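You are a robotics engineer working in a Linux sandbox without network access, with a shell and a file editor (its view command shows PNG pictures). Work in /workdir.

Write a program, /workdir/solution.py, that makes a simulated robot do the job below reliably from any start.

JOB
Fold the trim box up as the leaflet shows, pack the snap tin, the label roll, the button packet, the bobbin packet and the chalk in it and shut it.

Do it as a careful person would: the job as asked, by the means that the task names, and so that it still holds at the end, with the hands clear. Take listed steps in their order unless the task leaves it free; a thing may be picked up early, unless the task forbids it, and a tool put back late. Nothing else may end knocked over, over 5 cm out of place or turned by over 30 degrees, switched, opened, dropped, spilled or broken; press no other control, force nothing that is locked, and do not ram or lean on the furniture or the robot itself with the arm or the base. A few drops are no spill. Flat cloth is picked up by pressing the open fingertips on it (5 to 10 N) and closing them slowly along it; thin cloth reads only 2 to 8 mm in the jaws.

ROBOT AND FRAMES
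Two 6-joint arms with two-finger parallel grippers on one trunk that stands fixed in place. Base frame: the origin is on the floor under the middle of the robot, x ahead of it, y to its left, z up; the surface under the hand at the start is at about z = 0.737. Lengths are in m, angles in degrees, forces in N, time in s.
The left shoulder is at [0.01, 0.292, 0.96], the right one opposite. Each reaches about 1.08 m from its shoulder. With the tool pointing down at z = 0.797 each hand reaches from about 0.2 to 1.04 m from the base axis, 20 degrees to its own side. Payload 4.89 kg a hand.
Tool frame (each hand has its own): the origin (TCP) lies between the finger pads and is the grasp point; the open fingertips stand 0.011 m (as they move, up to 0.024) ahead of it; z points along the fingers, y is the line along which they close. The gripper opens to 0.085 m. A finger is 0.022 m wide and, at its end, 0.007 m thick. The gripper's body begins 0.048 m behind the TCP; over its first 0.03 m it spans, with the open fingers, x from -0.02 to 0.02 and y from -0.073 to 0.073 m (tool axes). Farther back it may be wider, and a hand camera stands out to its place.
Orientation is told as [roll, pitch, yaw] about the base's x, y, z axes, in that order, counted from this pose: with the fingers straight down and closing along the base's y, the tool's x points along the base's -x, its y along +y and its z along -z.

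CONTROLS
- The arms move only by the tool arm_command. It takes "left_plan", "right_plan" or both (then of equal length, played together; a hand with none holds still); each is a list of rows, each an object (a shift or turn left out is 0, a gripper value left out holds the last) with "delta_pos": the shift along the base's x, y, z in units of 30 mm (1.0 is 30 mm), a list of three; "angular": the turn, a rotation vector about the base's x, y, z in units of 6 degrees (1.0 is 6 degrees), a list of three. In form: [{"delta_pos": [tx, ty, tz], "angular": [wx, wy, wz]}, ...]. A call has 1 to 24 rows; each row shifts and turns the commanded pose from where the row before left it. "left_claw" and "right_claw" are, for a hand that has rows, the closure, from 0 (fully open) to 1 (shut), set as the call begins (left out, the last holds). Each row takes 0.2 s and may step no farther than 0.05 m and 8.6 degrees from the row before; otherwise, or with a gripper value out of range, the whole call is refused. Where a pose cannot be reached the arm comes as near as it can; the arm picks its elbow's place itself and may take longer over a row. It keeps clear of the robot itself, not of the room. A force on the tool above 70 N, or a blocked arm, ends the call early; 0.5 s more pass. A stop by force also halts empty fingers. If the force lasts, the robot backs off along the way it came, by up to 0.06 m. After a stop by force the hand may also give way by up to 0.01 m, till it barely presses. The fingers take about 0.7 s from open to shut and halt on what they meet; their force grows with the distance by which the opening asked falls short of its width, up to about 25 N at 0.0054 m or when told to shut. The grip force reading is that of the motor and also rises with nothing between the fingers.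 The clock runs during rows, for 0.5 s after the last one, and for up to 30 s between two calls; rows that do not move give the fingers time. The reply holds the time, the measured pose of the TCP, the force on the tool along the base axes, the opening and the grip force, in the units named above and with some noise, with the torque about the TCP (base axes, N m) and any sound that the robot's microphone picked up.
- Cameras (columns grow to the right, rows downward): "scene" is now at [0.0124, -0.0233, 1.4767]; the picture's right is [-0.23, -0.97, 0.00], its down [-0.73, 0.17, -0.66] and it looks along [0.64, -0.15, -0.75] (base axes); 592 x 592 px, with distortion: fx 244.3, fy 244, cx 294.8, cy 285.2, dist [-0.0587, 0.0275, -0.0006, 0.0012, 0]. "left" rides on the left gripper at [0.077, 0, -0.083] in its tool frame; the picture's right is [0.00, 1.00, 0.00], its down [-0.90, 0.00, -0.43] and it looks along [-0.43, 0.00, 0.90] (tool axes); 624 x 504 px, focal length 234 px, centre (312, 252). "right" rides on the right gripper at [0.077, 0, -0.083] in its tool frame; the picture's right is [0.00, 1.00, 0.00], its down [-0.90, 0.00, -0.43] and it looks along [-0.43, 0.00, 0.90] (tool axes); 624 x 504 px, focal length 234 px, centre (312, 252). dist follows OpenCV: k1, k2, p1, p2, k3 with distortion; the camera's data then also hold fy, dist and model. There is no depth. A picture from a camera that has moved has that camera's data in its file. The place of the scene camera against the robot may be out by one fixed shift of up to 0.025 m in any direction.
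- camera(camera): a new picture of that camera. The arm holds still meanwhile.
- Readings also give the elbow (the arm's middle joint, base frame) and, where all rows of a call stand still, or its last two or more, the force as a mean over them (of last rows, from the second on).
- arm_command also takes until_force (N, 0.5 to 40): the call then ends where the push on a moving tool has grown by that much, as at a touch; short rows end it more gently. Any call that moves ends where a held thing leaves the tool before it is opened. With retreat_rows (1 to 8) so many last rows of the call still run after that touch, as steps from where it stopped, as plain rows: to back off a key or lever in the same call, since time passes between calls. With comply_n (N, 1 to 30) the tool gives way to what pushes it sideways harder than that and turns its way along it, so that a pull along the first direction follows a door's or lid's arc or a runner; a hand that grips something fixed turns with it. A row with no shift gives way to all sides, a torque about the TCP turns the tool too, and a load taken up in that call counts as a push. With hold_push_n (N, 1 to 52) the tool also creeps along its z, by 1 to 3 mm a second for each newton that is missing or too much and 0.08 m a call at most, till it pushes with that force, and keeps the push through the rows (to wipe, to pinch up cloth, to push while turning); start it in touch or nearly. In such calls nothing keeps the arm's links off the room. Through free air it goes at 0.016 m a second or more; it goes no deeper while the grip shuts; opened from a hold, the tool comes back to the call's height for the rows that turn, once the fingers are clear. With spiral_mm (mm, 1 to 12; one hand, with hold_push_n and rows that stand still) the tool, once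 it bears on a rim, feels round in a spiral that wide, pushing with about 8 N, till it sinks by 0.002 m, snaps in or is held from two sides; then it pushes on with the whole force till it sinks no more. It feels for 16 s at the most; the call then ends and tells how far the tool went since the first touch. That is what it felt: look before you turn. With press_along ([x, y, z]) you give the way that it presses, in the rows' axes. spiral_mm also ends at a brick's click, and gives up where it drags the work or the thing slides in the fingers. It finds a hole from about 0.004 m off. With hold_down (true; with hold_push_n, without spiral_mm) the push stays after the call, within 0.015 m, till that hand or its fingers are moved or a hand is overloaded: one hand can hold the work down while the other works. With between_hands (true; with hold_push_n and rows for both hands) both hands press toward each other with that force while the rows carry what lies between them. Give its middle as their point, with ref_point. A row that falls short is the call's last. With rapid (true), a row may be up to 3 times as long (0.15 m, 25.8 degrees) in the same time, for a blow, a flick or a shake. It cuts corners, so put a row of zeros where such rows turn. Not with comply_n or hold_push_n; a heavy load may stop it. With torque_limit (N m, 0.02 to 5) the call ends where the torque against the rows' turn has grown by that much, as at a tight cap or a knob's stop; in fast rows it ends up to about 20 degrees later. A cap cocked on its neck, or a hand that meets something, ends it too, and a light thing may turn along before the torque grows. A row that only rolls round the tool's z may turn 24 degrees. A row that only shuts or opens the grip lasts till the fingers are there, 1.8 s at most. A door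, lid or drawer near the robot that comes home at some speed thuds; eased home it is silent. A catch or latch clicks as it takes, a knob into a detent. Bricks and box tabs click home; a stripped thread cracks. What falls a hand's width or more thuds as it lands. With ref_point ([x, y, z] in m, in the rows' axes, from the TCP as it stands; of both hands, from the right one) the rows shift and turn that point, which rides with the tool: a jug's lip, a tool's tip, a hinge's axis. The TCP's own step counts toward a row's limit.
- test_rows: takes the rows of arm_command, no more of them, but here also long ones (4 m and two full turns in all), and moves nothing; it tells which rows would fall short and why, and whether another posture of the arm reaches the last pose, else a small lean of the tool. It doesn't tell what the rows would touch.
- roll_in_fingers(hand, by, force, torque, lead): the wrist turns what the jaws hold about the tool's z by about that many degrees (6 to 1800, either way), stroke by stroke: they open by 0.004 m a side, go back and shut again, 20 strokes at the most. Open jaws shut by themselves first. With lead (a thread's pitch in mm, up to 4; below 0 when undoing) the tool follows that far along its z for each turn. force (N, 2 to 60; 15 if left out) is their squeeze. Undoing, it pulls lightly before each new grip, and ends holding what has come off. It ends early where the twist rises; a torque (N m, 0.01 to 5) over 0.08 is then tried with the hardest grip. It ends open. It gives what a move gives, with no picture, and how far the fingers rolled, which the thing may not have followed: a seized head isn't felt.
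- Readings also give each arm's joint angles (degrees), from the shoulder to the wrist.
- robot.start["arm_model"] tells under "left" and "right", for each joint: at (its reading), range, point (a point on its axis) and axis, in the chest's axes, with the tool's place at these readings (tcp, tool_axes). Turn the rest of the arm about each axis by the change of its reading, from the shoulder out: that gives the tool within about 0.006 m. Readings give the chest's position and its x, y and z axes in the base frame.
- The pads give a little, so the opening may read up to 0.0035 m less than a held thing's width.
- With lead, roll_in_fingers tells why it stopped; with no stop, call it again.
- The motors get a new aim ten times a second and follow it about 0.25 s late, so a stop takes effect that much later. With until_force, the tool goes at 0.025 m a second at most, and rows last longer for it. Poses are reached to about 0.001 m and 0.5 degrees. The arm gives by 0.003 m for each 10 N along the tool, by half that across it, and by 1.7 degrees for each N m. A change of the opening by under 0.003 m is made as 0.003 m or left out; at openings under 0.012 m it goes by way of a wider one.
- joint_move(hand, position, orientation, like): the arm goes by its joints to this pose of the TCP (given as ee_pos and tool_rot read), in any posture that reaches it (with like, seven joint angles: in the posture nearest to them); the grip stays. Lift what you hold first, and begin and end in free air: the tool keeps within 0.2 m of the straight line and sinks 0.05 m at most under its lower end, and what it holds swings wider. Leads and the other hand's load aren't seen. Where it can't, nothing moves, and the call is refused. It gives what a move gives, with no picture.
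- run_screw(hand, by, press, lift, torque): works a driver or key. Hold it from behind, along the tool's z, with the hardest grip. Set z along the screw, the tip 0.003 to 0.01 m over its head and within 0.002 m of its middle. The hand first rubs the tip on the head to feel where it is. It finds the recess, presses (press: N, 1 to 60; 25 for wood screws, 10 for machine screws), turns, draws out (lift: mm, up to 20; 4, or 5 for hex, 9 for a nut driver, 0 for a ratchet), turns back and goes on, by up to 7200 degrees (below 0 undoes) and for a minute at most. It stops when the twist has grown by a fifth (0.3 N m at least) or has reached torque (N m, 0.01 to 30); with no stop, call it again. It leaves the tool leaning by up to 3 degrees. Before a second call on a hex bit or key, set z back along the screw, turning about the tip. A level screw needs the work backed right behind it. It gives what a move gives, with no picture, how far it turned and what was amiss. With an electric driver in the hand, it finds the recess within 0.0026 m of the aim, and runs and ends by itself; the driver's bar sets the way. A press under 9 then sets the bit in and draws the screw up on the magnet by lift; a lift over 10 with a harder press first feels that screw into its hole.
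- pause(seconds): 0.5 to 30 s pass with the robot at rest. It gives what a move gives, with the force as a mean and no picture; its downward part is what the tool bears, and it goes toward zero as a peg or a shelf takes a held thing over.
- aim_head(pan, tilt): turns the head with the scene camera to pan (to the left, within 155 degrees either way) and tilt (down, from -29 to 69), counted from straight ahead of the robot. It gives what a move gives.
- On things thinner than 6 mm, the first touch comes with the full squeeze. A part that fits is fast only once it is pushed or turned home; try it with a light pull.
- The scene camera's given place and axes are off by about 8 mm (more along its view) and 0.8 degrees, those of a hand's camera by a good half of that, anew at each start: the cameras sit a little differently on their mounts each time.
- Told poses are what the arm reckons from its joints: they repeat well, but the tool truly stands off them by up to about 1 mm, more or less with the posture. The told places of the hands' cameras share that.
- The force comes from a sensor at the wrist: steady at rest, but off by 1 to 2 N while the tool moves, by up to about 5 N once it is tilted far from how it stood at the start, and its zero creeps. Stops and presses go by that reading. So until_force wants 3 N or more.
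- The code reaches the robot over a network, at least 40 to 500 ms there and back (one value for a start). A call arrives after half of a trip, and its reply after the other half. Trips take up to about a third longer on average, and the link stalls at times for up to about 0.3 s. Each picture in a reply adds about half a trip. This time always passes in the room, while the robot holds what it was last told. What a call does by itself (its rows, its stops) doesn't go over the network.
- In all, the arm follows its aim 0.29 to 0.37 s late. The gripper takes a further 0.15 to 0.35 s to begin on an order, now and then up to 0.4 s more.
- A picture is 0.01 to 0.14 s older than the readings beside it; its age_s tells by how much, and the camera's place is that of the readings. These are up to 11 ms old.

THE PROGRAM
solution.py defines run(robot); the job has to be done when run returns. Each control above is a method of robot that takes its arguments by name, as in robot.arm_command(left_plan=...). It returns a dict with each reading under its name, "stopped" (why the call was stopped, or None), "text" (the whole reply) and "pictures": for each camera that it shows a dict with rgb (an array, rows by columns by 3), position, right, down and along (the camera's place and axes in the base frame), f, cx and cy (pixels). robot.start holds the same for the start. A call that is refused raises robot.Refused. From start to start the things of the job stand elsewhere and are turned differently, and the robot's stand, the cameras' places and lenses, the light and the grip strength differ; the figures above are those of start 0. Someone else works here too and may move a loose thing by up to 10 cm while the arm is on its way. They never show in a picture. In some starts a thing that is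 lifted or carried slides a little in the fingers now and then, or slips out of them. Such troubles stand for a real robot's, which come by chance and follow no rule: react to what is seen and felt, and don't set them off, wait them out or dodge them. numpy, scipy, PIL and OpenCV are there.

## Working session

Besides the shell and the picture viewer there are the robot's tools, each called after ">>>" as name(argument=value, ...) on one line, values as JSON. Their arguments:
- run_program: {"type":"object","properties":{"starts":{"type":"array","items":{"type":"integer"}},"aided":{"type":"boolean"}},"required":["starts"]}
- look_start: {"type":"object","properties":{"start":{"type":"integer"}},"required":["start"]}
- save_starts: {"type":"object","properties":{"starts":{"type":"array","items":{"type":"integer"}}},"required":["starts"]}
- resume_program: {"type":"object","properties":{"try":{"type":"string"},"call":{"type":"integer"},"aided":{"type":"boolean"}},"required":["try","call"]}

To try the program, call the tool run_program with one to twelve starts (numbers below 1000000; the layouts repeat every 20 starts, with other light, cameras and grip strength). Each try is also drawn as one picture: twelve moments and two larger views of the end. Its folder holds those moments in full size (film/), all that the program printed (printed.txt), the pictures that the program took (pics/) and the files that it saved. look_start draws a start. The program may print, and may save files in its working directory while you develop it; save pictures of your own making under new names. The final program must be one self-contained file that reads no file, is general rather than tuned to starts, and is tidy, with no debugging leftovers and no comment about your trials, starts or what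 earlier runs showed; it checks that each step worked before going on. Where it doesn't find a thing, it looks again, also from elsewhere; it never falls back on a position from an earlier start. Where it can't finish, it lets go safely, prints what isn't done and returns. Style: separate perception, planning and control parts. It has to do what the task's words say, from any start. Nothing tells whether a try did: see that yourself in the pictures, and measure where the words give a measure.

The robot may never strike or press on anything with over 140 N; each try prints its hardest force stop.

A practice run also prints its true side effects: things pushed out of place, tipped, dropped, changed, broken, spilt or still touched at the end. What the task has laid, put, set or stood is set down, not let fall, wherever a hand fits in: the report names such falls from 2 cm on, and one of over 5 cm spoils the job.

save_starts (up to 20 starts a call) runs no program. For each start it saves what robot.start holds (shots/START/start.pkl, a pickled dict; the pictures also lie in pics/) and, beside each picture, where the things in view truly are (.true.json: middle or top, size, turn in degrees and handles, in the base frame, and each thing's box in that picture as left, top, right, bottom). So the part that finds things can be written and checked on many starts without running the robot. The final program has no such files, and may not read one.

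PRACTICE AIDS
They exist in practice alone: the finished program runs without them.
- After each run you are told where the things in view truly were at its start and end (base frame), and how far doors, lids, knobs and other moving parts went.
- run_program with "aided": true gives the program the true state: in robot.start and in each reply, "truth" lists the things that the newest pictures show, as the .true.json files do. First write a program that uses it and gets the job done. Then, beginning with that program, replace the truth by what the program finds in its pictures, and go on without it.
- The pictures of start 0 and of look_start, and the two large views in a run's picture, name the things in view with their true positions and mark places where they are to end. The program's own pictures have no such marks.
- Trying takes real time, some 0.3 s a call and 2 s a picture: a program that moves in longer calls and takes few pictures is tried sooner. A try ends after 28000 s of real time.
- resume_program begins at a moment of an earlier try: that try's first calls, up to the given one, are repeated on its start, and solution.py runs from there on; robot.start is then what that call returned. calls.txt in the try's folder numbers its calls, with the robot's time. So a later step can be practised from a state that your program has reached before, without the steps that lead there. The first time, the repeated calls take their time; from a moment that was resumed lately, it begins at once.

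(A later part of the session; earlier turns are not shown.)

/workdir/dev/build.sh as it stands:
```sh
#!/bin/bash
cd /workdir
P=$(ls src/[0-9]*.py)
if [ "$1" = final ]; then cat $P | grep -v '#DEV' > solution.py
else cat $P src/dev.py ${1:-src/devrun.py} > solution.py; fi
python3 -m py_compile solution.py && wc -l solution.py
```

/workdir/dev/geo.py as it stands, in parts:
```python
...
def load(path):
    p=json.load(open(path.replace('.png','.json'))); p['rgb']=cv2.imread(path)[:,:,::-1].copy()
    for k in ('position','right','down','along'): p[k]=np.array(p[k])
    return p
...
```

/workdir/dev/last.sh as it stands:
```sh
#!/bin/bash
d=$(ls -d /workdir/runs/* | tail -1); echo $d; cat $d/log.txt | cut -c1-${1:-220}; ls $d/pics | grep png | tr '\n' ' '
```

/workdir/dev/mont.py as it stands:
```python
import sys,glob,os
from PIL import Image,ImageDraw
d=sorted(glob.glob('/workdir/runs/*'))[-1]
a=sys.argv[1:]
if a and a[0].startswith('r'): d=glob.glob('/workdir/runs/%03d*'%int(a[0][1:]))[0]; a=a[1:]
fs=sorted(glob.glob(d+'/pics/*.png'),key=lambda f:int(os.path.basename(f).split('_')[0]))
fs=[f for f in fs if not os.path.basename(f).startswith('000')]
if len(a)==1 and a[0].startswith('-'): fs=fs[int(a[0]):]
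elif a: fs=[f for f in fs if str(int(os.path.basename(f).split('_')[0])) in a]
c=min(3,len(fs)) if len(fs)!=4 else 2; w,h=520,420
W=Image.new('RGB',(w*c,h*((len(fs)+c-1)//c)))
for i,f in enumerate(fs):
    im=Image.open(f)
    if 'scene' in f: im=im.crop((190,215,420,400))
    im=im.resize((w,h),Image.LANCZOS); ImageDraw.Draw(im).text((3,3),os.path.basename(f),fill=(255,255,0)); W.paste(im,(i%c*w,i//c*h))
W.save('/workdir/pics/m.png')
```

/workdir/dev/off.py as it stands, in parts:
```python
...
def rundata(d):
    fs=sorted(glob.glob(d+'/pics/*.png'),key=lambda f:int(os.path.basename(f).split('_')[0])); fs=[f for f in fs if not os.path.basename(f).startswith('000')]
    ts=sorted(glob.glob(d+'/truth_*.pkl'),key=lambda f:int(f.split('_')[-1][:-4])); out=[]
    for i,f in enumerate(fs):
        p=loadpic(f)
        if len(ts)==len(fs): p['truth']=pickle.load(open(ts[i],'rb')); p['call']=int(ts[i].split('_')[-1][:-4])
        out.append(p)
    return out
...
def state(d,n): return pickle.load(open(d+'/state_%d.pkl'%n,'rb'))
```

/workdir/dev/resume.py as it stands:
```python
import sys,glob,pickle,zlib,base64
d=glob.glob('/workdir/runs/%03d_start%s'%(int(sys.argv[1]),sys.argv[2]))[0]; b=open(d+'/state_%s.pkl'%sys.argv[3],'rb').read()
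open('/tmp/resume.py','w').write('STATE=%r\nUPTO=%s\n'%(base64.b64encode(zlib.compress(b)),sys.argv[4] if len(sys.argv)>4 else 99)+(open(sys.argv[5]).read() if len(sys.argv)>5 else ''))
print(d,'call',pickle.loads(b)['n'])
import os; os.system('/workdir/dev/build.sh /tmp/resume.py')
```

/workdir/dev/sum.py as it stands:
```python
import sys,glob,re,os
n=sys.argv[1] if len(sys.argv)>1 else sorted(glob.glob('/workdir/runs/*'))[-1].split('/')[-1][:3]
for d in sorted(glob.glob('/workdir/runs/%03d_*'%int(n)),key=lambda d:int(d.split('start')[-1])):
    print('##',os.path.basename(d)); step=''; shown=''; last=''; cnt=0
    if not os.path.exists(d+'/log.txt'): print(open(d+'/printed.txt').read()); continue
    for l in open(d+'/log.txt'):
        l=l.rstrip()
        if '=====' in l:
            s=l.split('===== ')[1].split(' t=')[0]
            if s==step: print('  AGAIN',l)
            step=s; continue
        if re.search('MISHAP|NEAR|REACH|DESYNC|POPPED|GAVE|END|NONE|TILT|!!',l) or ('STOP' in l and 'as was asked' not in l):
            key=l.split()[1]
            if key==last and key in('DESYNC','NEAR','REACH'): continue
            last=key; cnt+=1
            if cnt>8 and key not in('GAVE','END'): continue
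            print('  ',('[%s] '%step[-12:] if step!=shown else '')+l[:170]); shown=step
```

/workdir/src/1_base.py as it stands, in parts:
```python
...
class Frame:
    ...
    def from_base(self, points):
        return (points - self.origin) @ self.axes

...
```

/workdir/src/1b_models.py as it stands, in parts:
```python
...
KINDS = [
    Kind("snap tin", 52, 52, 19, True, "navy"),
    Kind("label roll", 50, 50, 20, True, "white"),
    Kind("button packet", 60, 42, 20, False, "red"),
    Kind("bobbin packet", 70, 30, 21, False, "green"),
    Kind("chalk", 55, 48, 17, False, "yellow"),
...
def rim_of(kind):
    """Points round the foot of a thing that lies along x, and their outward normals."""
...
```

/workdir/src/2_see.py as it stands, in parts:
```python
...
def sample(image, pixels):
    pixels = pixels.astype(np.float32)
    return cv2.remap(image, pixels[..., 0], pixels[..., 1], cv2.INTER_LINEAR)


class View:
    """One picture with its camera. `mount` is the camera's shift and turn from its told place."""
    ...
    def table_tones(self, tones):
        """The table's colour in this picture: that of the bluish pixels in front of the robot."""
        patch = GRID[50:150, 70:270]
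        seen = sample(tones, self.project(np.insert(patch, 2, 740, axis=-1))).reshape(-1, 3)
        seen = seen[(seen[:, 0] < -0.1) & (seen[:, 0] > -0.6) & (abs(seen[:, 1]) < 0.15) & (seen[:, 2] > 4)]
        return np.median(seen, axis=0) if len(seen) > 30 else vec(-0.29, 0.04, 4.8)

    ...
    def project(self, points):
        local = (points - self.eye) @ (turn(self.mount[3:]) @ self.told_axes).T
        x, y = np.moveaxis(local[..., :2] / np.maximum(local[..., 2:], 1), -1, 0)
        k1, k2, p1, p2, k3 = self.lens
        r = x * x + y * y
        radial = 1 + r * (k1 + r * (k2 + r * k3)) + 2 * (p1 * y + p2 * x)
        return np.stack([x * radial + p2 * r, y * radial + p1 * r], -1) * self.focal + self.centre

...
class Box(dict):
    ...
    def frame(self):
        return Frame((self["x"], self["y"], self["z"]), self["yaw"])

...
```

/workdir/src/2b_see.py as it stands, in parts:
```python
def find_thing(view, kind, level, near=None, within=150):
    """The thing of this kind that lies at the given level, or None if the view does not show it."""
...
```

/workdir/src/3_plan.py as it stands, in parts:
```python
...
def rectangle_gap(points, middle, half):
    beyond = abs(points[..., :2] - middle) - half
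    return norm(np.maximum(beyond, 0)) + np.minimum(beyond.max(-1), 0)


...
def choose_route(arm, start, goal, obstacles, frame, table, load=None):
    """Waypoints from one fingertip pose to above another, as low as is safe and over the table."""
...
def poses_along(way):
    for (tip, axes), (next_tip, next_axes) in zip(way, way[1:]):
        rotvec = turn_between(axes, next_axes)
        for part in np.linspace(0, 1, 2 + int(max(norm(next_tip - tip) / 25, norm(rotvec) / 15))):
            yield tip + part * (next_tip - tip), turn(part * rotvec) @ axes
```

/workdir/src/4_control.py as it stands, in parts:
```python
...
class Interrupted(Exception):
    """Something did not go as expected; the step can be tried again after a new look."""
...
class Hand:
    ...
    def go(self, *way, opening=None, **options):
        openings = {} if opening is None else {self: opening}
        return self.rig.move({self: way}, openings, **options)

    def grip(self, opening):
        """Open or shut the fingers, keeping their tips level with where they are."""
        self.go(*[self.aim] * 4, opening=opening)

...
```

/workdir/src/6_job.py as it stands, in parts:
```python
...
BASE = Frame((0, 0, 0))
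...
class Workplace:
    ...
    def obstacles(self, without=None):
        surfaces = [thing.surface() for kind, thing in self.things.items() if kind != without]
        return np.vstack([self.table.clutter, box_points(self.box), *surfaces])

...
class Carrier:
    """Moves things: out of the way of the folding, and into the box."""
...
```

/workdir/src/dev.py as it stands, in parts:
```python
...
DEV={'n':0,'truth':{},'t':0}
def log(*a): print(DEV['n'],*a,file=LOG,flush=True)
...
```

>>> run_program(starts=[152,153,154,155,156,157,158,159,161,169], aided=true)

```text
start 152: the program ran to its end; ended at 858 s after 481 calls; force stops 0; side effects: none; picture: runs/060_start152/film.png
truly, at the start (base frame, m): trim box middle [0.657, -0.057, 0.748], turned -28.0 degrees; snap tin middle [0.537, -0.397, 0.756], turned -145.0 degrees; trim box inside top [0.658, -0.055, 0.75], turned -28.0 degrees; label roll middle [0.472, 0.045, 0.757], turned 157.0 degrees; button packet middle [0.666, -0.46, 0.757], turned -142.0 degrees; bobbin packet middle [0.819, -0.268, 0.757], turned -144.0 degrees; chalk middle [0.925, 0.231, 0.755], turned -104.0 degrees; trim box inner wall middle [0.58, -0.203, 0.748], turned to 0.0 degrees (shut 90.0, open 0.0); trim box left back ear middle [0.606, 0.095, 0.748], turned to 0.0 degrees (shut 90.0, open 0.0); trim box wall top middle [0.593, -0.179, 0.748], turned to -0.0 degrees (shut 90.0, open 0.0); trim box left side middle [0.555, -0.003, 0.748], turned to 0.0 degrees (shut 90.0, open 0.0); trim box right front ear middle [0.707, -0.21, 0.748], turned to -0.0 degrees (shut 90.0, open 0.0); trim box front wall middle [0.605, -0.155, 0.748], turned to -0.0 degrees (shut 90.0, open 0.0); trim box left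 lid wing middle [0.666, 0.187, 0.748], turned to 0.0 degrees (shut 90.0, open 0.0); trim box back wall middle [0.709, 0.041, 0.748], turned to -0.0 degrees (shut 90.0, open 0.0); trim box left front ear middle [0.502, -0.102, 0.748], turned to -0.0 degrees (shut 90.0, open 0.0)
truly, at the end (base frame, m): 
truly, parts that move: trim box inner wall turns from 90 (shut) to 0 (open) degrees: 0 at the start, -1 to 108.6 on the way, 87.5 at the end; trim box left back ear turns from 90 (shut) to 0 (open) degrees: 0 at the start, -56.2 to 156.8 on the way, 89.4 at the end; trim box wall top turns from 90 (shut) to 0 (open) degrees: -0 at the start, -0.1 to 98.9 on the way, 91.6 at the end; trim box left side turns from 90 (shut) to 0 (open) degrees: 0 at the start, 0 to 153.9 on the way, 89.4 at the end; trim box right front ear turns from 90 (shut) to 0 (open) degrees: -0 at the start, -44.3 to 149.3 on the way, 89.6 at the end; trim box front wall turns from 90 (shut) to 0 (open) degrees: -0 at the start, -0 to 90.6 on the way, 89.4 at the end; trim box left lid wing turns from 90 (shut) to 0 (open) degrees: 0 at the start, 0 to 157 on the way, 93.6 at the end; trim box back wall turns from 90 (shut) to 0 (open) degrees: -0 at the start, -0.1 to 90.5 on the way, 87.4 at the end
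The box is folded, packed and shut.

start 153: the program ran to its end; ended at 811 s after 456 calls; force stops 0; side effects: none; picture: runs/060_start153/film.png
truly, at the start (base frame, m): trim box middle [0.837, 0.064, 0.743], turned 180.0 degrees; snap tin middle [0.715, -0.384, 0.751], turned 55.0 degrees; trim box inside top [0.837, 0.063, 0.745], turned 180.0 degrees; label roll middle [0.783, 0.359, 0.752], turned -140.0 degrees; button packet middle [0.844, -0.384, 0.752], turned -141.0 degrees; bobbin packet middle [0.622, -0.471, 0.752], turned 2.0 degrees; chalk middle [0.671, 0.259, 0.75], turned 54.0 degrees; trim box right front ear middle [0.722, 0.177, 0.743], turned to -0.0 degrees (shut 90.0, open 0.0); trim box right side middle [0.721, 0.064, 0.743], turned to 0.0 degrees (shut 90.0, open 0.0); trim box wall top middle [0.837, 0.202, 0.743], turned to -0.0 degrees (shut 90.0, open 0.0); trim box inner wall middle [0.837, 0.229, 0.743], turned to 0.0 degrees (shut 90.0, open 0.0); trim box front wall middle [0.837, 0.175, 0.743], turned to -0.0 degrees (shut 90.0, open 0.0); trim box right lid wing middle [0.731, -0.155, 0.743], turned to 0.0 degrees (shut 90.0, open 0.0); trim box right back ear middle [0.721, -0.046, 0.743], turned to 0.0 degrees (shut 90.0, open 0.0)
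truly, at the end (base frame, m): 
truly, parts that move: trim box right front ear turns from 90 (shut) to 0 (open) degrees: -0 at the start, -57.2 to 149.6 on the way, 89.6 at the end; trim box right side turns from 90 (shut) to 0 (open) degrees: 0 at the start, 0 to 154.1 on the way, 89.3 at the end; trim box wall top turns from 90 (shut) to 0 (open) degrees: -0 at the start, -0.1 to 99.1 on the way, 90.8 at the end; trim box inner wall turns from 90 (shut) to 0 (open) degrees: 0 at the start, -1.1 to 108 on the way, 88.3 at the end; trim box front wall turns from 90 (shut) to 0 (open) degrees: -0 at the start, -0 to 90.9 on the way, 89.4 at the end; trim box right lid wing turns from 90 (shut) to 0 (open) degrees: 0 at the start, 0 to 156.9 on the way, 93.6 at the end; trim box right back ear turns from 90 (shut) to 0 (open) degrees: 0 at the start, -57.2 to 157.3 on the way, 89.4 at the end; trim box back wall turns from 90 (shut) to 0 (open) degrees: -0 at the start, -0.1 to 90.6 on the way, 87.8 at the end
The box is folded, packed and shut.

start 154: the program ran to its end; ended at 891 s after 462 calls; force stops 0; side effects: none; picture: runs/060_start154/film.png
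truly, at the start (base frame, m): trim box middle [0.738, -0.031, 0.75], turned -24.0 degrees; snap tin middle [0.747, -0.355, 0.758], turned -154.0 degrees; trim box inside top [0.739, -0.03, 0.752], turned -24.0 degrees; label roll middle [0.936, 0.417, 0.759], turned 92.0 degrees; button packet middle [0.638, -0.314, 0.759], turned 51.0 degrees; bobbin packet middle [0.843, -0.399, 0.759], turned 136.0 degrees; chalk middle [0.686, 0.352, 0.757], turned -169.0 degrees; trim box left back ear middle [0.678, 0.116, 0.75], turned to 0.0 degrees (shut 90.0, open 0.0); trim box left lid wing middle [0.731, 0.212, 0.75], turned to 0.0 degrees (shut 90.0, open 0.0); trim box inner wall middle [0.671, -0.182, 0.75], turned to 0.0 degrees (shut 90.0, open 0.0); trim box wall top middle [0.682, -0.158, 0.75], turned to -0.0 degrees (shut 90.0, open 0.0); trim box left side middle [0.633, 0.016, 0.75], turned to 0.0 degrees (shut 90.0, open 0.0); trim box front wall middle [0.693, -0.133, 0.75], turned to -0.0 degrees (shut 90.0, open 0.0); trim box left front ear middle [0.587, -0.087, 0.75], turned to -0.0 degrees (shut 90.0, open 0.0); trim box right front ear middle [0.798, -0.181, 0.75], turned to -0.0 degrees (shut 90.0, open 0.0); trim box lid middle [0.826, 0.166, 0.75], turned to 0.0 degrees (shut 90.0, open 0.0)
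truly, at the end (base frame, m): 
truly, parts that move: trim box left back ear turns from 90 (shut) to 0 (open) degrees: 0 at the start, -53.2 to 158.1 on the way, 89.4 at the end; trim box left lid wing turns from 90 (shut) to 0 (open) degrees: 0 at the start, 0 to 153.4 on the way, 91.4 at the end; trim box inner wall turns from 90 (shut) to 0 (open) degrees: 0 at the start, -1 to 108.6 on the way, 88.8 at the end; trim box wall top turns from 90 (shut) to 0 (open) degrees: -0 at the start, -0.1 to 98.9 on the way, 90.3 at the end; trim box left side turns from 90 (shut) to 0 (open) degrees: 0 at the start, 0 to 153 on the way, 89.3 at the end; trim box front wall turns from 90 (shut) to 0 (open) degrees: -0 at the start, -0 to 90.6 on the way, 89.4 at the end; trim box left front ear turns from 90 (shut) to 0 (open) degrees: -0 at the start, -53.3 to 150.3 on the way, 89.6 at the end; trim box right front ear turns from 90 (shut) to 0 (open) degrees: -0 at the start, -42.1 to 147 on the way, 89.6 at the end
The box is folded, packed and shut.

start 155: the program ran to its end; ended at 934 s after 502 calls; force stops 0; side effects: none; picture: runs/060_start155/film.png
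truly, at the start (base frame, m): trim box middle [0.746, 0.106, 0.732], turned 172.0 degrees; snap tin middle [1.056, -0.324, 0.74], turned -14.0 degrees; trim box inside top [0.746, 0.104, 0.733], turned 172.0 degrees; label roll middle [0.702, 0.375, 0.74], turned 109.0 degrees; button packet middle [0.89, -0.279, 0.74], turned 1.0 degrees; bobbin packet middle [0.971, -0.13, 0.741], turned -168.0 degrees; chalk middle [0.967, 0.018, 0.739], turned -156.0 degrees; trim box right front ear middle [0.647, 0.234, 0.732], turned to -0.0 degrees (shut 90.0, open 0.0); trim box right side middle [0.631, 0.122, 0.732], turned to 0.0 degrees (shut 90.0, open 0.0); trim box front wall middle [0.761, 0.216, 0.732], turned to -0.0 degrees (shut 90.0, open 0.0); trim box wall top middle [0.765, 0.243, 0.732], turned to -0.0 degrees (shut 90.0, open 0.0); trim box inner wall middle [0.769, 0.27, 0.732], turned to 0.0 degrees (shut 90.0, open 0.0); trim box right lid wing middle [0.61, -0.096, 0.732], turned to 0.0 degrees (shut 90.0, open 0.0); trim box lid flap middle [0.701, -0.208, 0.732], turned to 0.0 degrees (shut 90.0, open 0.0); trim box right back ear middle [0.616, 0.013, 0.732], turned to 0.0 degrees (shut 90.0, open 0.0); trim box lid middle [0.715, -0.108, 0.732], turned to 0.0 degrees (shut 90.0, open 0.0)
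truly, at the end (base frame, m): 
truly, parts that move: trim box right front ear turns from 90 (shut) to 0 (open) degrees: -0 at the start, -55.2 to 149.1 on the way, 89.6 at the end; trim box right side turns from 90 (shut) to 0 (open) degrees: 0 at the start, 0 to 153.6 on the way, 89.3 at the end; trim box front wall turns from 90 (shut) to 0 (open) degrees: -0 at the start, -0 to 90.6 on the way, 89.4 at the end; trim box wall top turns from 90 (shut) to 0 (open) degrees: -0 at the start, -0.1 to 98.9 on the way, 91.1 at the end; trim box inner wall turns from 90 (shut) to 0 (open) degrees: 0 at the start, -1.1 to 108.3 on the way, 88.1 at the end; trim box right lid wing turns from 90 (shut) to 0 (open) degrees: 0 at the start, 0 to 157 on the way, 93.6 at the end; trim box lid flap turns from 90 (shut) to 0 (open) degrees: 0 at the start, 0 to 115.2 on the way, 86.6 at the end; trim box right back ear turns from 90 (shut) to 0 (open) degrees: 0 at the start, -55.1 to 155.1 on the way, 89.4 at the end
The box is folded, packed and shut.

start 156: the program ran to its end; ended at 1015 s after 469 calls; force stops 0; side effects: none; picture: runs/060_start156/film.png
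truly, at the start (base frame, m): trim box middle [0.692, 0.083, 0.747], turned -12.0 degrees; snap tin middle [0.67, -0.201, 0.755], turned -153.0 degrees; trim box inside top [0.692, 0.084, 0.748], turned -12.0 degrees; label roll middle [0.506, 0.303, 0.755], turned -43.0 degrees; button packet middle [0.65, -0.318, 0.755], turned 29.0 degrees; bobbin packet middle [0.907, -0.12, 0.756], turned -175.0 degrees; chalk middle [0.74, 0.498, 0.754], turned 128.0 degrees; trim box left lid wing middle [0.635, 0.319, 0.747], turned to 0.0 degrees (shut 90.0, open 0.0); trim box lid flap middle [0.759, 0.393, 0.747], turned to 0.0 degrees (shut 90.0, open 0.0); trim box lid middle [0.737, 0.294, 0.747], turned to 0.0 degrees (shut 90.0, open 0.0); trim box left back ear middle [0.602, 0.215, 0.747], turned to 0.0 degrees (shut 90.0, open 0.0); trim box back wall middle [0.715, 0.191, 0.747], turned to -0.0 degrees (shut 90.0, open 0.0); trim box right lid wing middle [0.841, 0.275, 0.747], turned to 0.0 degrees (shut 90.0, open 0.0); trim box inner wall middle [0.657, -0.079, 0.747], turned to 0.0 degrees (shut 90.0, open 0.0); trim box left front ear middle [0.555, -0.003, 0.747], turned to -0.0 degrees (shut 90.0, open 0.0); trim box wall top middle [0.663, -0.052, 0.747], turned to -0.0 degrees (shut 90.0, open 0.0)
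truly, at the end (base frame, m): 
truly, parts that move: trim box left lid wing turns from 90 (shut) to 0 (open) degrees: 0 at the start, 0 to 157.7 on the way, 94.2 at the end; trim box lid flap turns from 90 (shut) to 0 (open) degrees: 0 at the start, 0 to 116.1 on the way, 86.5 at the end; trim box lid turns from 90 (shut) to 0 (open) degrees: 0 at the start, 0 to 93.2 on the way, 93.2 at the end; trim box left back ear turns from 90 (shut) to 0 (open) degrees: 0 at the start, -53.6 to 155.8 on the way, 89.4 at the end; trim box back wall turns from 90 (shut) to 0 (open) degrees: -0 at the start, -0.1 to 90.6 on the way, 87.9 at the end; trim box right lid wing turns from 90 (shut) to 0 (open) degrees: 0 at the start, 0 to 156.9 on the way, 93.7 at the end; trim box inner wall turns from 90 (shut) to 0 (open) degrees: 0 at the start, -0.9 to 109.2 on the way, 88.4 at the end; trim box left front ear turns from 90 (shut) to 0 (open) degrees: -0 at the start, -53.6 to 150.3 on the way, 89.6 at the end
Trying again: the label roll is not in the fingers.
The box is folded, packed and shut.

start 157: the program ran to its end; ended at 910 s after 471 calls; force stops 0; side effects: none; picture: runs/060_start157/film.png
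truly, at the start (base frame, m): trim box middle [0.684, -0.089, 0.741], turned 7.0 degrees; snap tin middle [0.701, -0.352, 0.749], turned -147.0 degrees; trim box inside top [0.683, -0.088, 0.743], turned 7.0 degrees; label roll middle [0.585, 0.411, 0.75], turned 98.0 degrees; button packet middle [0.869, -0.429, 0.75], turned -47.0 degrees; bobbin packet middle [0.874, 0.029, 0.75], turned -93.0 degrees; chalk middle [0.707, 0.317, 0.748], turned 35.0 degrees; trim box left lid wing middle [0.553, 0.116, 0.741], turned to 0.0 degrees (shut 90.0, open 0.0); trim box lid middle [0.659, 0.125, 0.741], turned to 0.0 degrees (shut 90.0, open 0.0); trim box lid flap middle [0.647, 0.226, 0.741], turned to 0.0 degrees (shut 90.0, open 0.0); trim box left back ear middle [0.556, 0.007, 0.741], turned to 0.0 degrees (shut 90.0, open 0.0); trim box left front ear middle [0.582, -0.214, 0.741], turned to -0.0 degrees (shut 90.0, open 0.0); trim box back wall middle [0.671, 0.021, 0.741], turned to -0.0 degrees (shut 90.0, open 0.0); trim box left side middle [0.569, -0.103, 0.741], turned to 0.0 degrees (shut 90.0, open 0.0); trim box right lid wing middle [0.763, 0.141, 0.741], turned to 0.0 degrees (shut 90.0, open 0.0); trim box wall top middle [0.699, -0.227, 0.741], turned to -0.0 degrees (shut 90.0, open 0.0)
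truly, at the end (base frame, m): 
truly, parts that move: trim box left lid wing turns from 90 (shut) to 0 (open) degrees: 0 at the start, 0 to 156.4 on the way, 93.2 at the end; trim box lid turns from 90 (shut) to 0 (open) degrees: 0 at the start, 0 to 93.3 on the way, 93.3 at the end; trim box lid flap turns from 90 (shut) to 0 (open) degrees: 0 at the start, 0 to 115.2 on the way, 86.3 at the end; trim box left back ear turns from 90 (shut) to 0 (open) degrees: 0 at the start, -47.3 to 156.7 on the way, 89.4 at the end; trim box left front ear turns from 90 (shut) to 0 (open) degrees: -0 at the start, -47.3 to 148.2 on the way, 89.6 at the end; trim box back wall turns from 90 (shut) to 0 (open) degrees: -0 at the start, -0.1 to 90.6 on the way, 87.4 at the end; trim box left side turns from 90 (shut) to 0 (open) degrees: 0 at the start, 0 to 151.3 on the way, 89.4 at the end; trim box right lid wing turns from 90 (shut) to 0 (open) degrees: 0 at the start, 0 to 158.2 on the way, 94.4 at the end
The box is folded, packed and shut.

start 158: the program ran to its end; ended at 943 s after 455 calls; force stops 0; side effects: none; picture: runs/060_start158/film.png
truly, at the start (base frame, m): trim box middle [0.705, -0.021, 0.732], turned 1.0 degrees; snap tin middle [0.634, -0.317, 0.74], turned 33.0 degrees; trim box inside top [0.705, -0.02, 0.733], turned 1.0 degrees; label roll middle [0.775, 0.403, 0.74], turned 134.0 degrees; button packet middle [0.916, -0.463, 0.74], turned -42.0 degrees; bobbin packet middle [0.688, -0.47, 0.741], turned 46.0 degrees; chalk middle [0.974, 0.286, 0.739], turned -142.0 degrees; trim box left back ear middle [0.587, 0.086, 0.732], turned to 0.0 degrees (shut 90.0, open 0.0); trim box left lid wing middle [0.594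, 0.195, 0.732], turned to 0.0 degrees (shut 90.0, open 0.0); trim box left side middle [0.59, -0.024, 0.732], turned to 0.0 degrees (shut 90.0, open 0.0); trim box back wall middle [0.703, 0.089, 0.732], turned to -0.0 degrees (shut 90.0, open 0.0); trim box lid middle [0.7, 0.195, 0.732], turned to 0.0 degrees (shut 90.0, open 0.0); trim box left front ear middle [0.593, -0.137, 0.732], turned to -0.0 degrees (shut 90.0, open 0.0); trim box inner wall middle [0.709, -0.186, 0.732], turned to 0.0 degrees (shut 90.0, open 0.0); trim box lid flap middle [0.697, 0.296, 0.732], turned to 0.0 degrees (shut 90.0, open 0.0); trim box wall top middle [0.709, -0.16, 0.732], turned to -0.0 degrees (shut 90.0, open 0.0)
truly, at the end (base frame, m): 
truly, parts that move: trim box left back ear turns from 90 (shut) to 0 (open) degrees: 0 at the start, -55.6 to 156.2 on the way, 89.5 at the end; trim box left lid wing turns from 90 (shut) to 0 (open) degrees: 0 at the start, 0 to 153.8 on the way, 91.8 at the end; trim box left side turns from 90 (shut) to 0 (open) degrees: 0 at the start, 0 to 153.7 on the way, 90 at the end; trim box back wall turns from 90 (shut) to 0 (open) degrees: -0 at the start, -0.1 to 90.6 on the way, 88.6 at the end; trim box lid turns from 90 (shut) to 0 (open) degrees: 0 at the start, -0.4 to 92.3 on the way, 92.3 at the end; trim box left front ear turns from 90 (shut) to 0 (open) degrees: -0 at the start, -55.7 to 147.1 on the way, 89.6 at the end; trim box inner wall turns from 90 (shut) to 0 (open) degrees: 0 at the start, -0.9 to 108.7 on the way, 88.8 at the end; trim box lid flap turns from 90 (shut) to 0 (open) degrees: 0 at the start, 0 to 116.2 on the way, 87.6 at the end
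The box is folded, packed and shut.

start 159: the program ran to its end; ended at 902 s after 463 calls; force stops 0; side effects: none; picture: runs/060_start159/film.png
truly, at the start (base frame, m): trim box middle [0.625, -0.13, 0.738], turned -2.0 degrees; snap tin middle [0.608, -0.37, 0.746], turned 141.0 degrees; trim box inside top [0.625, -0.128, 0.74], turned -2.0 degrees; label roll middle [0.634, 0.273, 0.747], turned 128.0 degrees; button packet middle [0.475, -0.364, 0.747], turned -119.0 degrees; bobbin packet middle [0.776, -0.394, 0.747], turned 1.0 degrees; chalk middle [0.928, 0.216, 0.745], turned -156.0 degrees; trim box left lid wing middle [0.527, 0.093, 0.738], turned to 0.0 degrees (shut 90.0, open 0.0); trim box lid middle [0.632, 0.086, 0.738], turned to 0.0 degrees (shut 90.0, open 0.0); trim box left back ear middle [0.513, -0.016, 0.738], turned to 0.0 degrees (shut 90.0, open 0.0); trim box inner wall middle [0.62, -0.295, 0.738], turned to 0.0 degrees (shut 90.0, open 0.0); trim box back wall middle [0.629, -0.019, 0.738], turned to -0.0 degrees (shut 90.0, open 0.0); trim box lid flap middle [0.635, 0.187, 0.738], turned to 0.0 degrees (shut 90.0, open 0.0); trim box wall top middle [0.621, -0.268, 0.738], turned to -0.0 degrees (shut 90.0, open 0.0); trim box right lid wing middle [0.738, 0.086, 0.738], turned to 0.0 degrees (shut 90.0, open 0.0); trim box front wall middle [0.622, -0.241, 0.738], turned to -0.0 degrees (shut 90.0, open 0.0)
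truly, at the end (base frame, m): 
truly, parts that move: trim box left lid wing turns from 90 (shut) to 0 (open) degrees: 0 at the start, 0 to 157.9 on the way, 94.2 at the end; trim box lid turns from 90 (shut) to 0 (open) degrees: 0 at the start, -0.1 to 93.3 on the way, 93.3 at the end; trim box left back ear turns from 90 (shut) to 0 (open) degrees: 0 at the start, -51.2 to 157.2 on the way, 89.4 at the end; trim box inner wall turns from 90 (shut) to 0 (open) degrees: 0 at the start, -1.1 to 108.9 on the way, 87.8 at the end; trim box back wall turns from 90 (shut) to 0 (open) degrees: -0 at the start, -0.1 to 90.6 on the way, 87.4 at the end; trim box lid flap turns from 90 (shut) to 0 (open) degrees: 0 at the start, 0 to 115.3 on the way, 86.4 at the end; trim box wall top turns from 90 (shut) to 0 (open) degrees: -0 at the start, -0.1 to 99 on the way, 91.3 at the end; trim box right lid wing turns from 90 (shut) to 0 (open) degrees: 0 at the start, 0 to 158.6 on the way, 94.6 at the end
The box is folded, packed and shut.

start 161: the program ran to its end; ended at 846 s after 465 calls; force stops 0; side effects: none; picture: runs/060_start161/film.png
truly, at the start (base frame, m): trim box middle [0.811, -0.01, 0.737], turned 6.0 degrees; snap tin middle [0.792, -0.304, 0.745], turned -26.0 degrees; trim box inside top [0.811, -0.008, 0.738], turned 6.0 degrees; label roll middle [0.883, 0.436, 0.745], turned -41.0 degrees; button packet middle [0.896, -0.273, 0.745], turned 79.0 degrees; bobbin packet middle [0.99, -0.317, 0.746], turned -125.0 degrees; chalk middle [0.935, 0.34, 0.744], turned 171.0 degrees; trim box left lid wing middle [0.685, 0.198, 0.737], turned to 0.0 degrees (shut 90.0, open 0.0); trim box left back ear middle [0.685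, 0.088, 0.737], turned to 0.0 degrees (shut 90.0, open 0.0); trim box lid middle [0.79, 0.205, 0.737], turned to 0.0 degrees (shut 90.0, open 0.0); trim box lid flap middle [0.78, 0.306, 0.737], turned to 0.0 degrees (shut 90.0, open 0.0); trim box left front ear middle [0.707, -0.133, 0.737], turned to -0.0 degrees (shut 90.0, open 0.0); trim box back wall middle [0.8, 0.1, 0.737], turned to -0.0 degrees (shut 90.0, open 0.0); trim box left side middle [0.696, -0.021, 0.737], turned to 0.0 degrees (shut 90.0, open 0.0); trim box right lid wing middle [0.895, 0.219, 0.737], turned to 0.0 degrees (shut 90.0, open 0.0); trim box inner wall middle [0.827, -0.174, 0.737], turned to 0.0 degrees (shut 90.0, open 0.0)
truly, at the end (base frame, m): 
truly, parts that move: trim box left lid wing turns from 90 (shut) to 0 (open) degrees: 0 at the start, 0 to 156.1 on the way, 93.1 at the end; trim box left back ear turns from 90 (shut) to 0 (open) degrees: 0 at the start, -52.5 to 155.2 on the way, 89.4 at the end; trim box lid turns from 90 (shut) to 0 (open) degrees: 0 at the start, 0 to 93.4 on the way, 93.4 at the end; trim box lid flap turns from 90 (shut) to 0 (open) degrees: 0 at the start, 0 to 116.1 on the way, 86.3 at the end; trim box left front ear turns from 90 (shut) to 0 (open) degrees: -0 at the start, -52.5 to 148.5 on the way, 89.6 at the end; trim box back wall turns from 90 (shut) to 0 (open) degrees: -0 at the start, -0.1 to 90.6 on the way, 87.4 at the end; trim box left side turns from 90 (shut) to 0 (open) degrees: 0 at the start, 0 to 152.8 on the way, 89.4 at the end; trim box right lid wing turns from 90 (shut) to 0 (open) degrees: 0 at the start, 0 to 157.6 on the way, 94 at the end
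The box is folded, packed and shut.

start 169: the program ran to its end; ended at 901 s after 472 calls; force stops 0; side effects: none; picture: runs/060_start169/film.png
truly, at the start (base frame, m): trim box middle [0.76, -0.044, 0.735], turned -23.0 degrees; snap tin middle [0.695, -0.342, 0.743], turned 14.0 degrees; trim box inside top [0.76, -0.042, 0.736], turned -23.0 degrees; label roll middle [0.649, 0.434, 0.743], turned 56.0 degrees; button packet middle [0.785, -0.443, 0.743], turned 78.0 degrees; bobbin packet middle [0.897, -0.372, 0.744], turned -93.0 degrees; chalk middle [0.661, 0.306, 0.742], turned 22.0 degrees; trim box inner wall middle [0.695, -0.196, 0.735], turned to 0.0 degrees (shut 90.0, open 0.0); trim box wall top middle [0.706, -0.171, 0.735], turned to -0.0 degrees (shut 90.0, open 0.0); trim box right front ear middle [0.822, -0.192, 0.735], turned to -0.0 degrees (shut 90.0, open 0.0); trim box front wall middle [0.716, -0.146, 0.735], turned to -0.0 degrees (shut 90.0, open 0.0); trim box left front ear middle [0.609, -0.102, 0.735], turned to -0.0 degrees (shut 90.0, open 0.0); trim box left back ear middle [0.696, 0.103, 0.735], turned to 0.0 degrees (shut 90.0, open 0.0); trim box left lid wing middle [0.748, 0.199, 0.735], turned to 0.0 degrees (shut 90.0, open 0.0); trim box left side middle [0.653, 0.001, 0.735], turned to 0.0 degrees (shut 90.0, open 0.0); trim box right side middle [0.866, -0.089, 0.735], turned to 0.0 degrees (shut 90.0, open 0.0)
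truly, at the end (base frame, m): 
truly, parts that move: trim box inner wall turns from 90 (shut) to 0 (open) degrees: 0 at the start, -0.9 to 108.7 on the way, 88.7 at the end; trim box wall top turns from 90 (shut) to 0 (open) degrees: -0 at the start, -0.1 to 98.8 on the way, 90.4 at the end; trim box right front ear turns from 90 (shut) to 0 (open) degrees: -0 at the start, -33.1 to 148.3 on the way, 89.6 at the end; trim box front wall turns from 90 (shut) to 0 (open) degrees: -0 at the start, -0 to 90.6 on the way, 89.4 at the end; trim box left front ear turns from 90 (shut) to 0 (open) degrees: -0 at the start, -55.2 to 149 on the way, 89.6 at the end; trim box left back ear turns from 90 (shut) to 0 (open) degrees: 0 at the start, -55.2 to 154.5 on the way, 89.5 at the end; trim box left lid wing turns from 90 (shut) to 0 (open) degrees: 0 at the start, 0 to 156.3 on the way, 93.2 at the end; trim box left side turns from 90 (shut) to 0 (open) degrees: 0 at the start, 0 to 153.6 on the way, 89.3 at the end
Trying again: the button packet is not in the fingers.
The box is folded, packed and shut.
```

```bash
cd /workdir; mkdir -p keep; cp -r src keep/src60; python3 dev/sum.py 60 | grep -v END | cut -c1-150; grep -h "gape" runs/060*/log.txt | cut -c1-70 | tr '\n' ';'; echo; grep -h "set down" runs/0{55,60}*/log.txt | python3 -c "
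import sys,re,numpy as np
A=np.array([[float(v) for v in re.findall(r'-?\d+\.?\d*',l.split('set down')[1])] for l in sys.stdin if '[' in l]); print(len(A)); print(np.percentile(A[:,:6],(0,5,50,95,100),axis=0).round(1))"
```

```text
## 060_start152
## 060_start153
## 060_start154
   [up the sides] 95    REACH 3
## 060_start155
## 060_start156
   [k the things] 365 MISHAP the label roll is not in the fingers
## 060_start157
## 060_start158
## 060_start159
## 060_start161
## 060_start169
   [k the things] 382 MISHAP the button packet is not in the fingers
456 gape 25.35049512742114  l=64 bw=90 lf=54;431 gape 25.32339363522246  l=64 bw=90 lf=55;437 gape 25.377956687028217  bw=90 l=64 lf=56;477 gape 25.50733317192187  l=64 bw=90 lf=54;444 gape 26.66645555963509  l=63 bw=90 lf=56;442 gape 29.209895748667982  l=60 bw=90 lf=56;446 gape 22.16329650039988  bw=90 l=67 lf=56;430 gape 26.460458071699705  l=63 bw=90 lf=56;438 gape 25.188980466817142  bw=90 l=65 lf=55;440 gape 28.823680241446873  l=62 bw=90 lf=55;447 gape 23.695866922406097  bw=90 l=66 lf=55;
141
[[-1.6 -1.4 -4.4 -1.2 -1.4 -2.7]
 [-0.7 -0.9 -1.9 -0.9 -0.9 -1.7]
 [ 0.4  0.  -0.5 -0.1  0.  -0.7]
 [ 1.3  1.1  0.5  0.6  0.8  0.2]
 [ 1.8  1.6  5.3  0.9  1.4  0.5]]
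```

View /workdir/runs/060_start155/film.png

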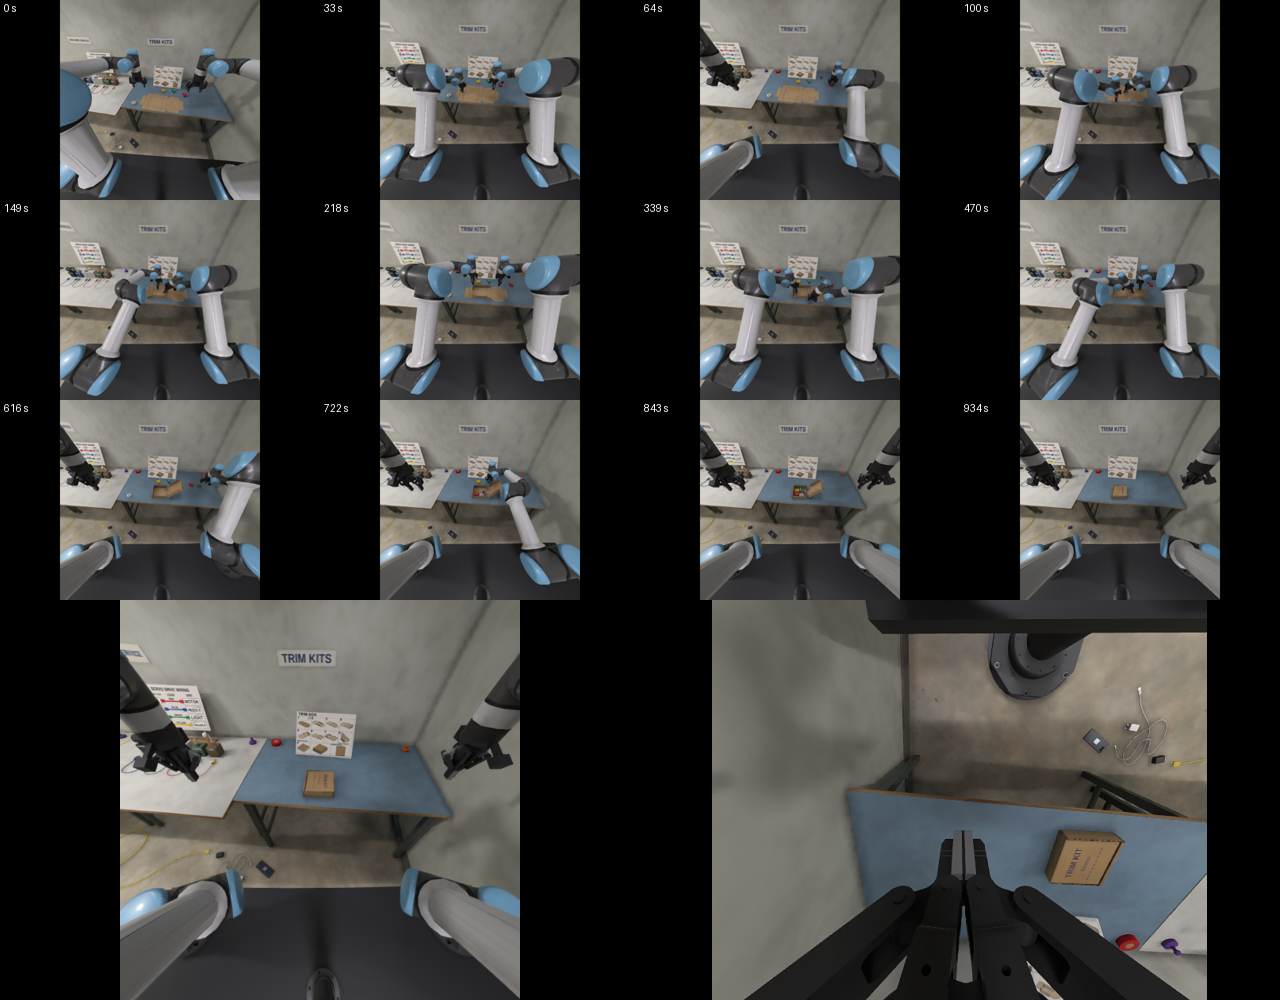

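```bash
cd /workdir && python3 - <<'E'
import glob,re
for f in sorted(glob.glob('runs/0[56][015]*/log.txt')):
    L=open(f).read().split('\n')
    for i,l in enumerate(L):
        if 'set down [' in l:
            v=[float(v) for v in re.findall(r'-?\d+\.?\d*',l.split('set down')[1])]
            if v[2]>1.5 or v[2]<-3:
                print(f[5:17],[x[4:40] for x in L[max(0,i-8):i] if 'pack ' in x or 'aside' in x][-1:],l[:70],L[i+1][:50])
E
```

```text
051_start111 ['pack label roll left 21.223537435984'] 399   set down [0.2 0.7 5.9] [ 0.  -0.4 -1.4] 48.7 403   things label :[577.  94.]
051_start111 ['pack bobbin packet right 92.90803606'] 425   set down [ 0.6 -0.3  3.8] [-0.5 -0.3 -0.7] 29.6 429   things bobbin:[678.  82.]
051_start116 ['pack bobbin packet right 19.48609646'] 393   set down [-0.1  1.1 -4.8] [-0.7  0.   0. ] 29.3 397   things bobbin:[720.  87.]
055_start141 ['pack snap tin right 66.4477727793674'] 345   set down [ 0.7  1.1 -4.4] [-0.4 -0.5  0.3] 51.3 349   things snap t:0,0,0
055_start141 ['pack bobbin packet right 99.0'] 408   set down [-0.3  0.3  2.8] [ 0.2  0.2 -0.4] 29.6 412   things bobbin:2,0,-1
055_start148 ['pack button packet right 99.0'] 361   set down [0.5 0.1 4.5] [ 0.  -0.2 -0.3] 41.300000000000004 365   things button:-0,2,0
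060_start155 ['et aside button packet right [ 0.  0'] 38   set down [ 0.3 -0.5  3.1] [ 0.1  0.4 -0.6] 40.0 42   things button:0,0,0
060_start155 ['pack chalk right 99.0'] 450   set down [-0.7 -1.   3.4] [ 0.  -0.3 -0.9] 48.0 454   things chalk:-0,2,-1
060_start159 ['pack bobbin packet right 31.65817639'] 397   set down [0.4 0.1 5.3] [-1.1 -0.8  0.3] 29.3 401   things bobbin:3,-2,-1
060_start161 ['pack snap tin right 62.9578397445108'] 344   set down [-0.4  0.3 -4.2] [0.  0.4 0.5] 51.3 348   things snap t:-0,2,0
```

```bash
cd /workdir && cat > dev/x_slip.py <<'E'
DROPS={'snap tin':[35,-25],'label roll':[8],'button packet':[120,3],'bobbin packet':[-35],'chalk':[-40]}
_tr=Carrier.travel
def travel(self,hand,goal,load=None,opening=None):
    place=self.place
    if not load or not DROPS[load.name] or rectangle_gap(place.box.frame.from_base(goal[0]),0,(93,88))>0: return _tr(self,hand,goal,load,opening)
    self.rig.frame=BASE; at=DROPS[load.name].pop(0)
    way=choose_route(hand.arm,(hand.aim,hand.axes),goal,place.obstacles(load),place.box.frame,place.table,load); P=[]
    A=list(poses_along(way)); g=lambda p:rectangle_gap(place.box.frame.from_base(p),0,(93,88))
    for p,ax in A:
        if P and g(p)<at:
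            q=P[-1][0]; P.append((q+(p-q)*(g(q)-at)/(g(q)-g(p)+1e-6),ax)); break
        P.append((p,ax))
    hand.go(*P); o=hand.opening; hand.grip(o+14); hand.grip(o); log('!! DROP',load.name,place.box.frame.from_base(hand.tip))
    raise Interrupted('test slip')
Carrier.travel=travel
E
python3 dev/resume.py 60 158 8 99 dev/x_slip.py
```

```text
2019 solution.py
/workdir/runs/060_start158 call 323
```

>>> resume_program(try="runs/060_start158", call=323, aided=true)

```text
start 158: the program ran to its end; ended at 741 s after 53 calls; force stops 0; side effects: kit snaps was dropped, not set down; snap tin was let fall 6 cm into its place; picture: runs/061_start158/film.png
truly, at the start (base frame, m): trim box middle [0.705, -0.021, 0.732], turned 1.0 degrees; snap tin middle [0.634, -0.317, 0.74], turned 33.0 degrees; trim box inside top [0.705, -0.02, 0.733], turned 1.0 degrees; label roll middle [0.775, 0.403, 0.74], turned 134.0 degrees; button packet middle [0.916, -0.463, 0.74], turned -42.0 degrees; bobbin packet middle [0.688, -0.47, 0.741], turned 46.0 degrees; chalk middle [0.974, 0.286, 0.739], turned -142.0 degrees; trim box left back ear middle [0.587, 0.086, 0.732], turned to 0.0 degrees (shut 90.0, open 0.0); trim box left lid wing middle [0.594, 0.195, 0.732], turned to 0.0 degrees (shut 90.0, open 0.0); trim box left side middle [0.59, -0.024, 0.732], turned to 0.0 degrees (shut 90.0, open 0.0); trim box back wall middle [0.703, 0.089, 0.732], turned to -0.0 degrees (shut 90.0, open 0.0); trim box lid middle [0.7, 0.195, 0.732], turned to 0.0 degrees (shut 90.0, open 0.0); trim box left front ear middle [0.593, -0.137, 0.732], turned to -0.0 degrees (shut 90.0, open 0.0); trim box inner wall middle [0.709, -0.186, 0.732], turned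 to 0.0 degrees (shut 90.0, open 0.0); trim box lid flap middle [0.697, 0.296, 0.732], turned to 0.0 degrees (shut 90.0, open 0.0); trim box wall top middle [0.709, -0.16, 0.732], turned to -0.0 degrees (shut 90.0, open 0.0)
truly, at the end (base frame, m): trim box middle [0.712, -0.024, 0.732], turned -1.0 degrees; snap tin middle [0.69, -0.041, 0.743], turned -82.0 degrees; trim box inside top [0.712, -0.022, 0.733], turned -1.0 degrees; label roll middle [0.775, 0.403, 0.74], turned 134.0 degrees; button packet middle [0.916, -0.463, 0.74], turned -42.0 degrees; bobbin packet middle [0.688, -0.47, 0.741], turned 46.0 degrees; chalk middle [0.974, 0.286, 0.739], turned -142.0 degrees
truly, parts that move: trim box left back ear turns from 90 (shut) to 0 (open) degrees: 0 at the start, -55.6 to 156.2 on the way, 86 at the end; trim box left lid wing turns from 90 (shut) to 0 (open) degrees: 0 at the start, 0 to 153.8 on the way, 91.8 at the end; trim box left side turns from 90 (shut) to 0 (open) degrees: 0 at the start, 0 to 153.7 on the way, 90 at the end; trim box back wall turns from 90 (shut) to 0 (open) degrees: -0 at the start, -0.1 to 39.2 on the way, 39 at the end; trim box lid turns from 90 (shut) to 0 (open) degrees: 0 at the start, -0.4 to 12.1 on the way, -0.1 at the end; trim box left front ear turns from 90 (shut) to 0 (open) degrees: -0 at the start, -55.7 to 147.1 on the way, 89.6 at the end; trim box inner wall turns from 90 (shut) to 0 (open) degrees: 0 at the start, -0.9 to 108.7 on the way, 88.9 at the end; trim box lid flap turns from 90 (shut) to 0 (open) degrees: 0 at the start, 0 to 116.2 on the way, 56.4 at the end
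Trying again: test slip.
Trying again: test slip.
Stopped: the snap tin was not found. Not done: pack the things; shut the lid.
```

```bash
cd /workdir && dev/last.sh | cut -c1-110 | sed -n 4,200p | grep -vE "fit |  box |route|STOP.*force on the tool ch|gripped" | head -70; python3 dev/mont.py -6
```

```text
323 ===== pack the things t=637
323 pack snap tin right 63.413336437417996
328   things snap t:1,-1,0
334 !! DROP snap tin [ -40.3 -123.2   69.1]
334 MISHAP test slip
337   things snap t:2,-0,0
337 pack snap tin right 25.789771362294083
340   things snap t:0,-2,0
346 !! DROP snap tin [-28.2 -63.9  69.3]
346 MISHAP test slip
349   things snap t:NONE
352   things snap t:NONE
355   things snap t:NONE
358   things snap t:NONE
361   things snap t:NONE
365    sync left [-1.4  0.1  1.4] [ 0.1  0.1 -0.2]
366   things snap t:NONE
369   things snap t:NONE
372   things snap t:NONE
374 GAVE UP the snap tin was not found
376 END t=740 cpu=1 
377_right.png 386_right.png 389_right.png 399_right.png 402_scene.png 405_right.png 408_right.png 411_right.pn
```

```bash
cd /workdir && python3 dev/mont.py 399 402; cat > /tmp/t.py <<'E'
exec(open('/workdir/dev/off.py').read())
S=state('/workdir/runs/060_start158',8)
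for p in rundata('/workdir/runs/061_start158')[3:]:
    if 'snap tin' not in p['truth']: continue
    v=View(p,S['mounts'][p['cam']]); T=p['truth']['snap tin']; c=np.array(T['centre'])*1000-9.5*Z; k=KINDS[0]._replace(colour='white')
    r,g,b=np.log(cv2.GaussianBlur(v.rgb,(0,0),.7)+8).transpose(2,0,1); t=np.stack([r-b,g-(r+b)/2,(r+g+b)/3],-1); tt=v.table_tones(t)
    f=find_thing(v,k,c[2]); print(p['cam'],T['tilt'],np.median(sample(t-tt,v.project((c+19*Z+.5*rim_of(k)[0])[None]))[0],0)*100,[('%.2f'%s,(g.place-c)[:2]) for s,g in DEV['scores'] if s>.2])
E
python3 /tmp/t.py
```

```text
right 180 [20.6 -5.5 66.2] [('0.58', array([ 0. , -1.5])), ('0.30', array([ 192.5, -647. ]))]
scene 180 [31.6 -2.5  9.3] [('0.96', array([ 82.5, 439.5])), ('0.30', array([-237.5,  -91. ]))]
right 180 [25.  -3.6 19.5] [('0.65', array([-1.5, -2.5]))]
right 180 [20.8 -4.3 53.2] [('0.65', array([-0.5, -2.5]))]
right 180 [21.8 -4.9 49.2] [('0.65', array([ 1.5, -1.5])), ('0.23', array([ 83., 439.]))]
left 180 [ 32.3  -1.6 -15.3] [('0.64', array([-0.5,  3. ])), ('1.00', array([ 84.5, 443. ]))]
left 180 [31.5 -2.1 -8.4] [('0.65', array([1.5, 0.5])), ('1.00', array([ 85.5, 442.5]))]
left 180 [22.8 -4.8 40.1] [('0.65', array([ 1., -1.])), ('1.00', array([ 83.5, 440.5]))]
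scene 180 [32.1 -2.2  9.3] [('0.96', array([ 82.5, 439.5])), ('0.25', array([-236. , -101.5]))]
```

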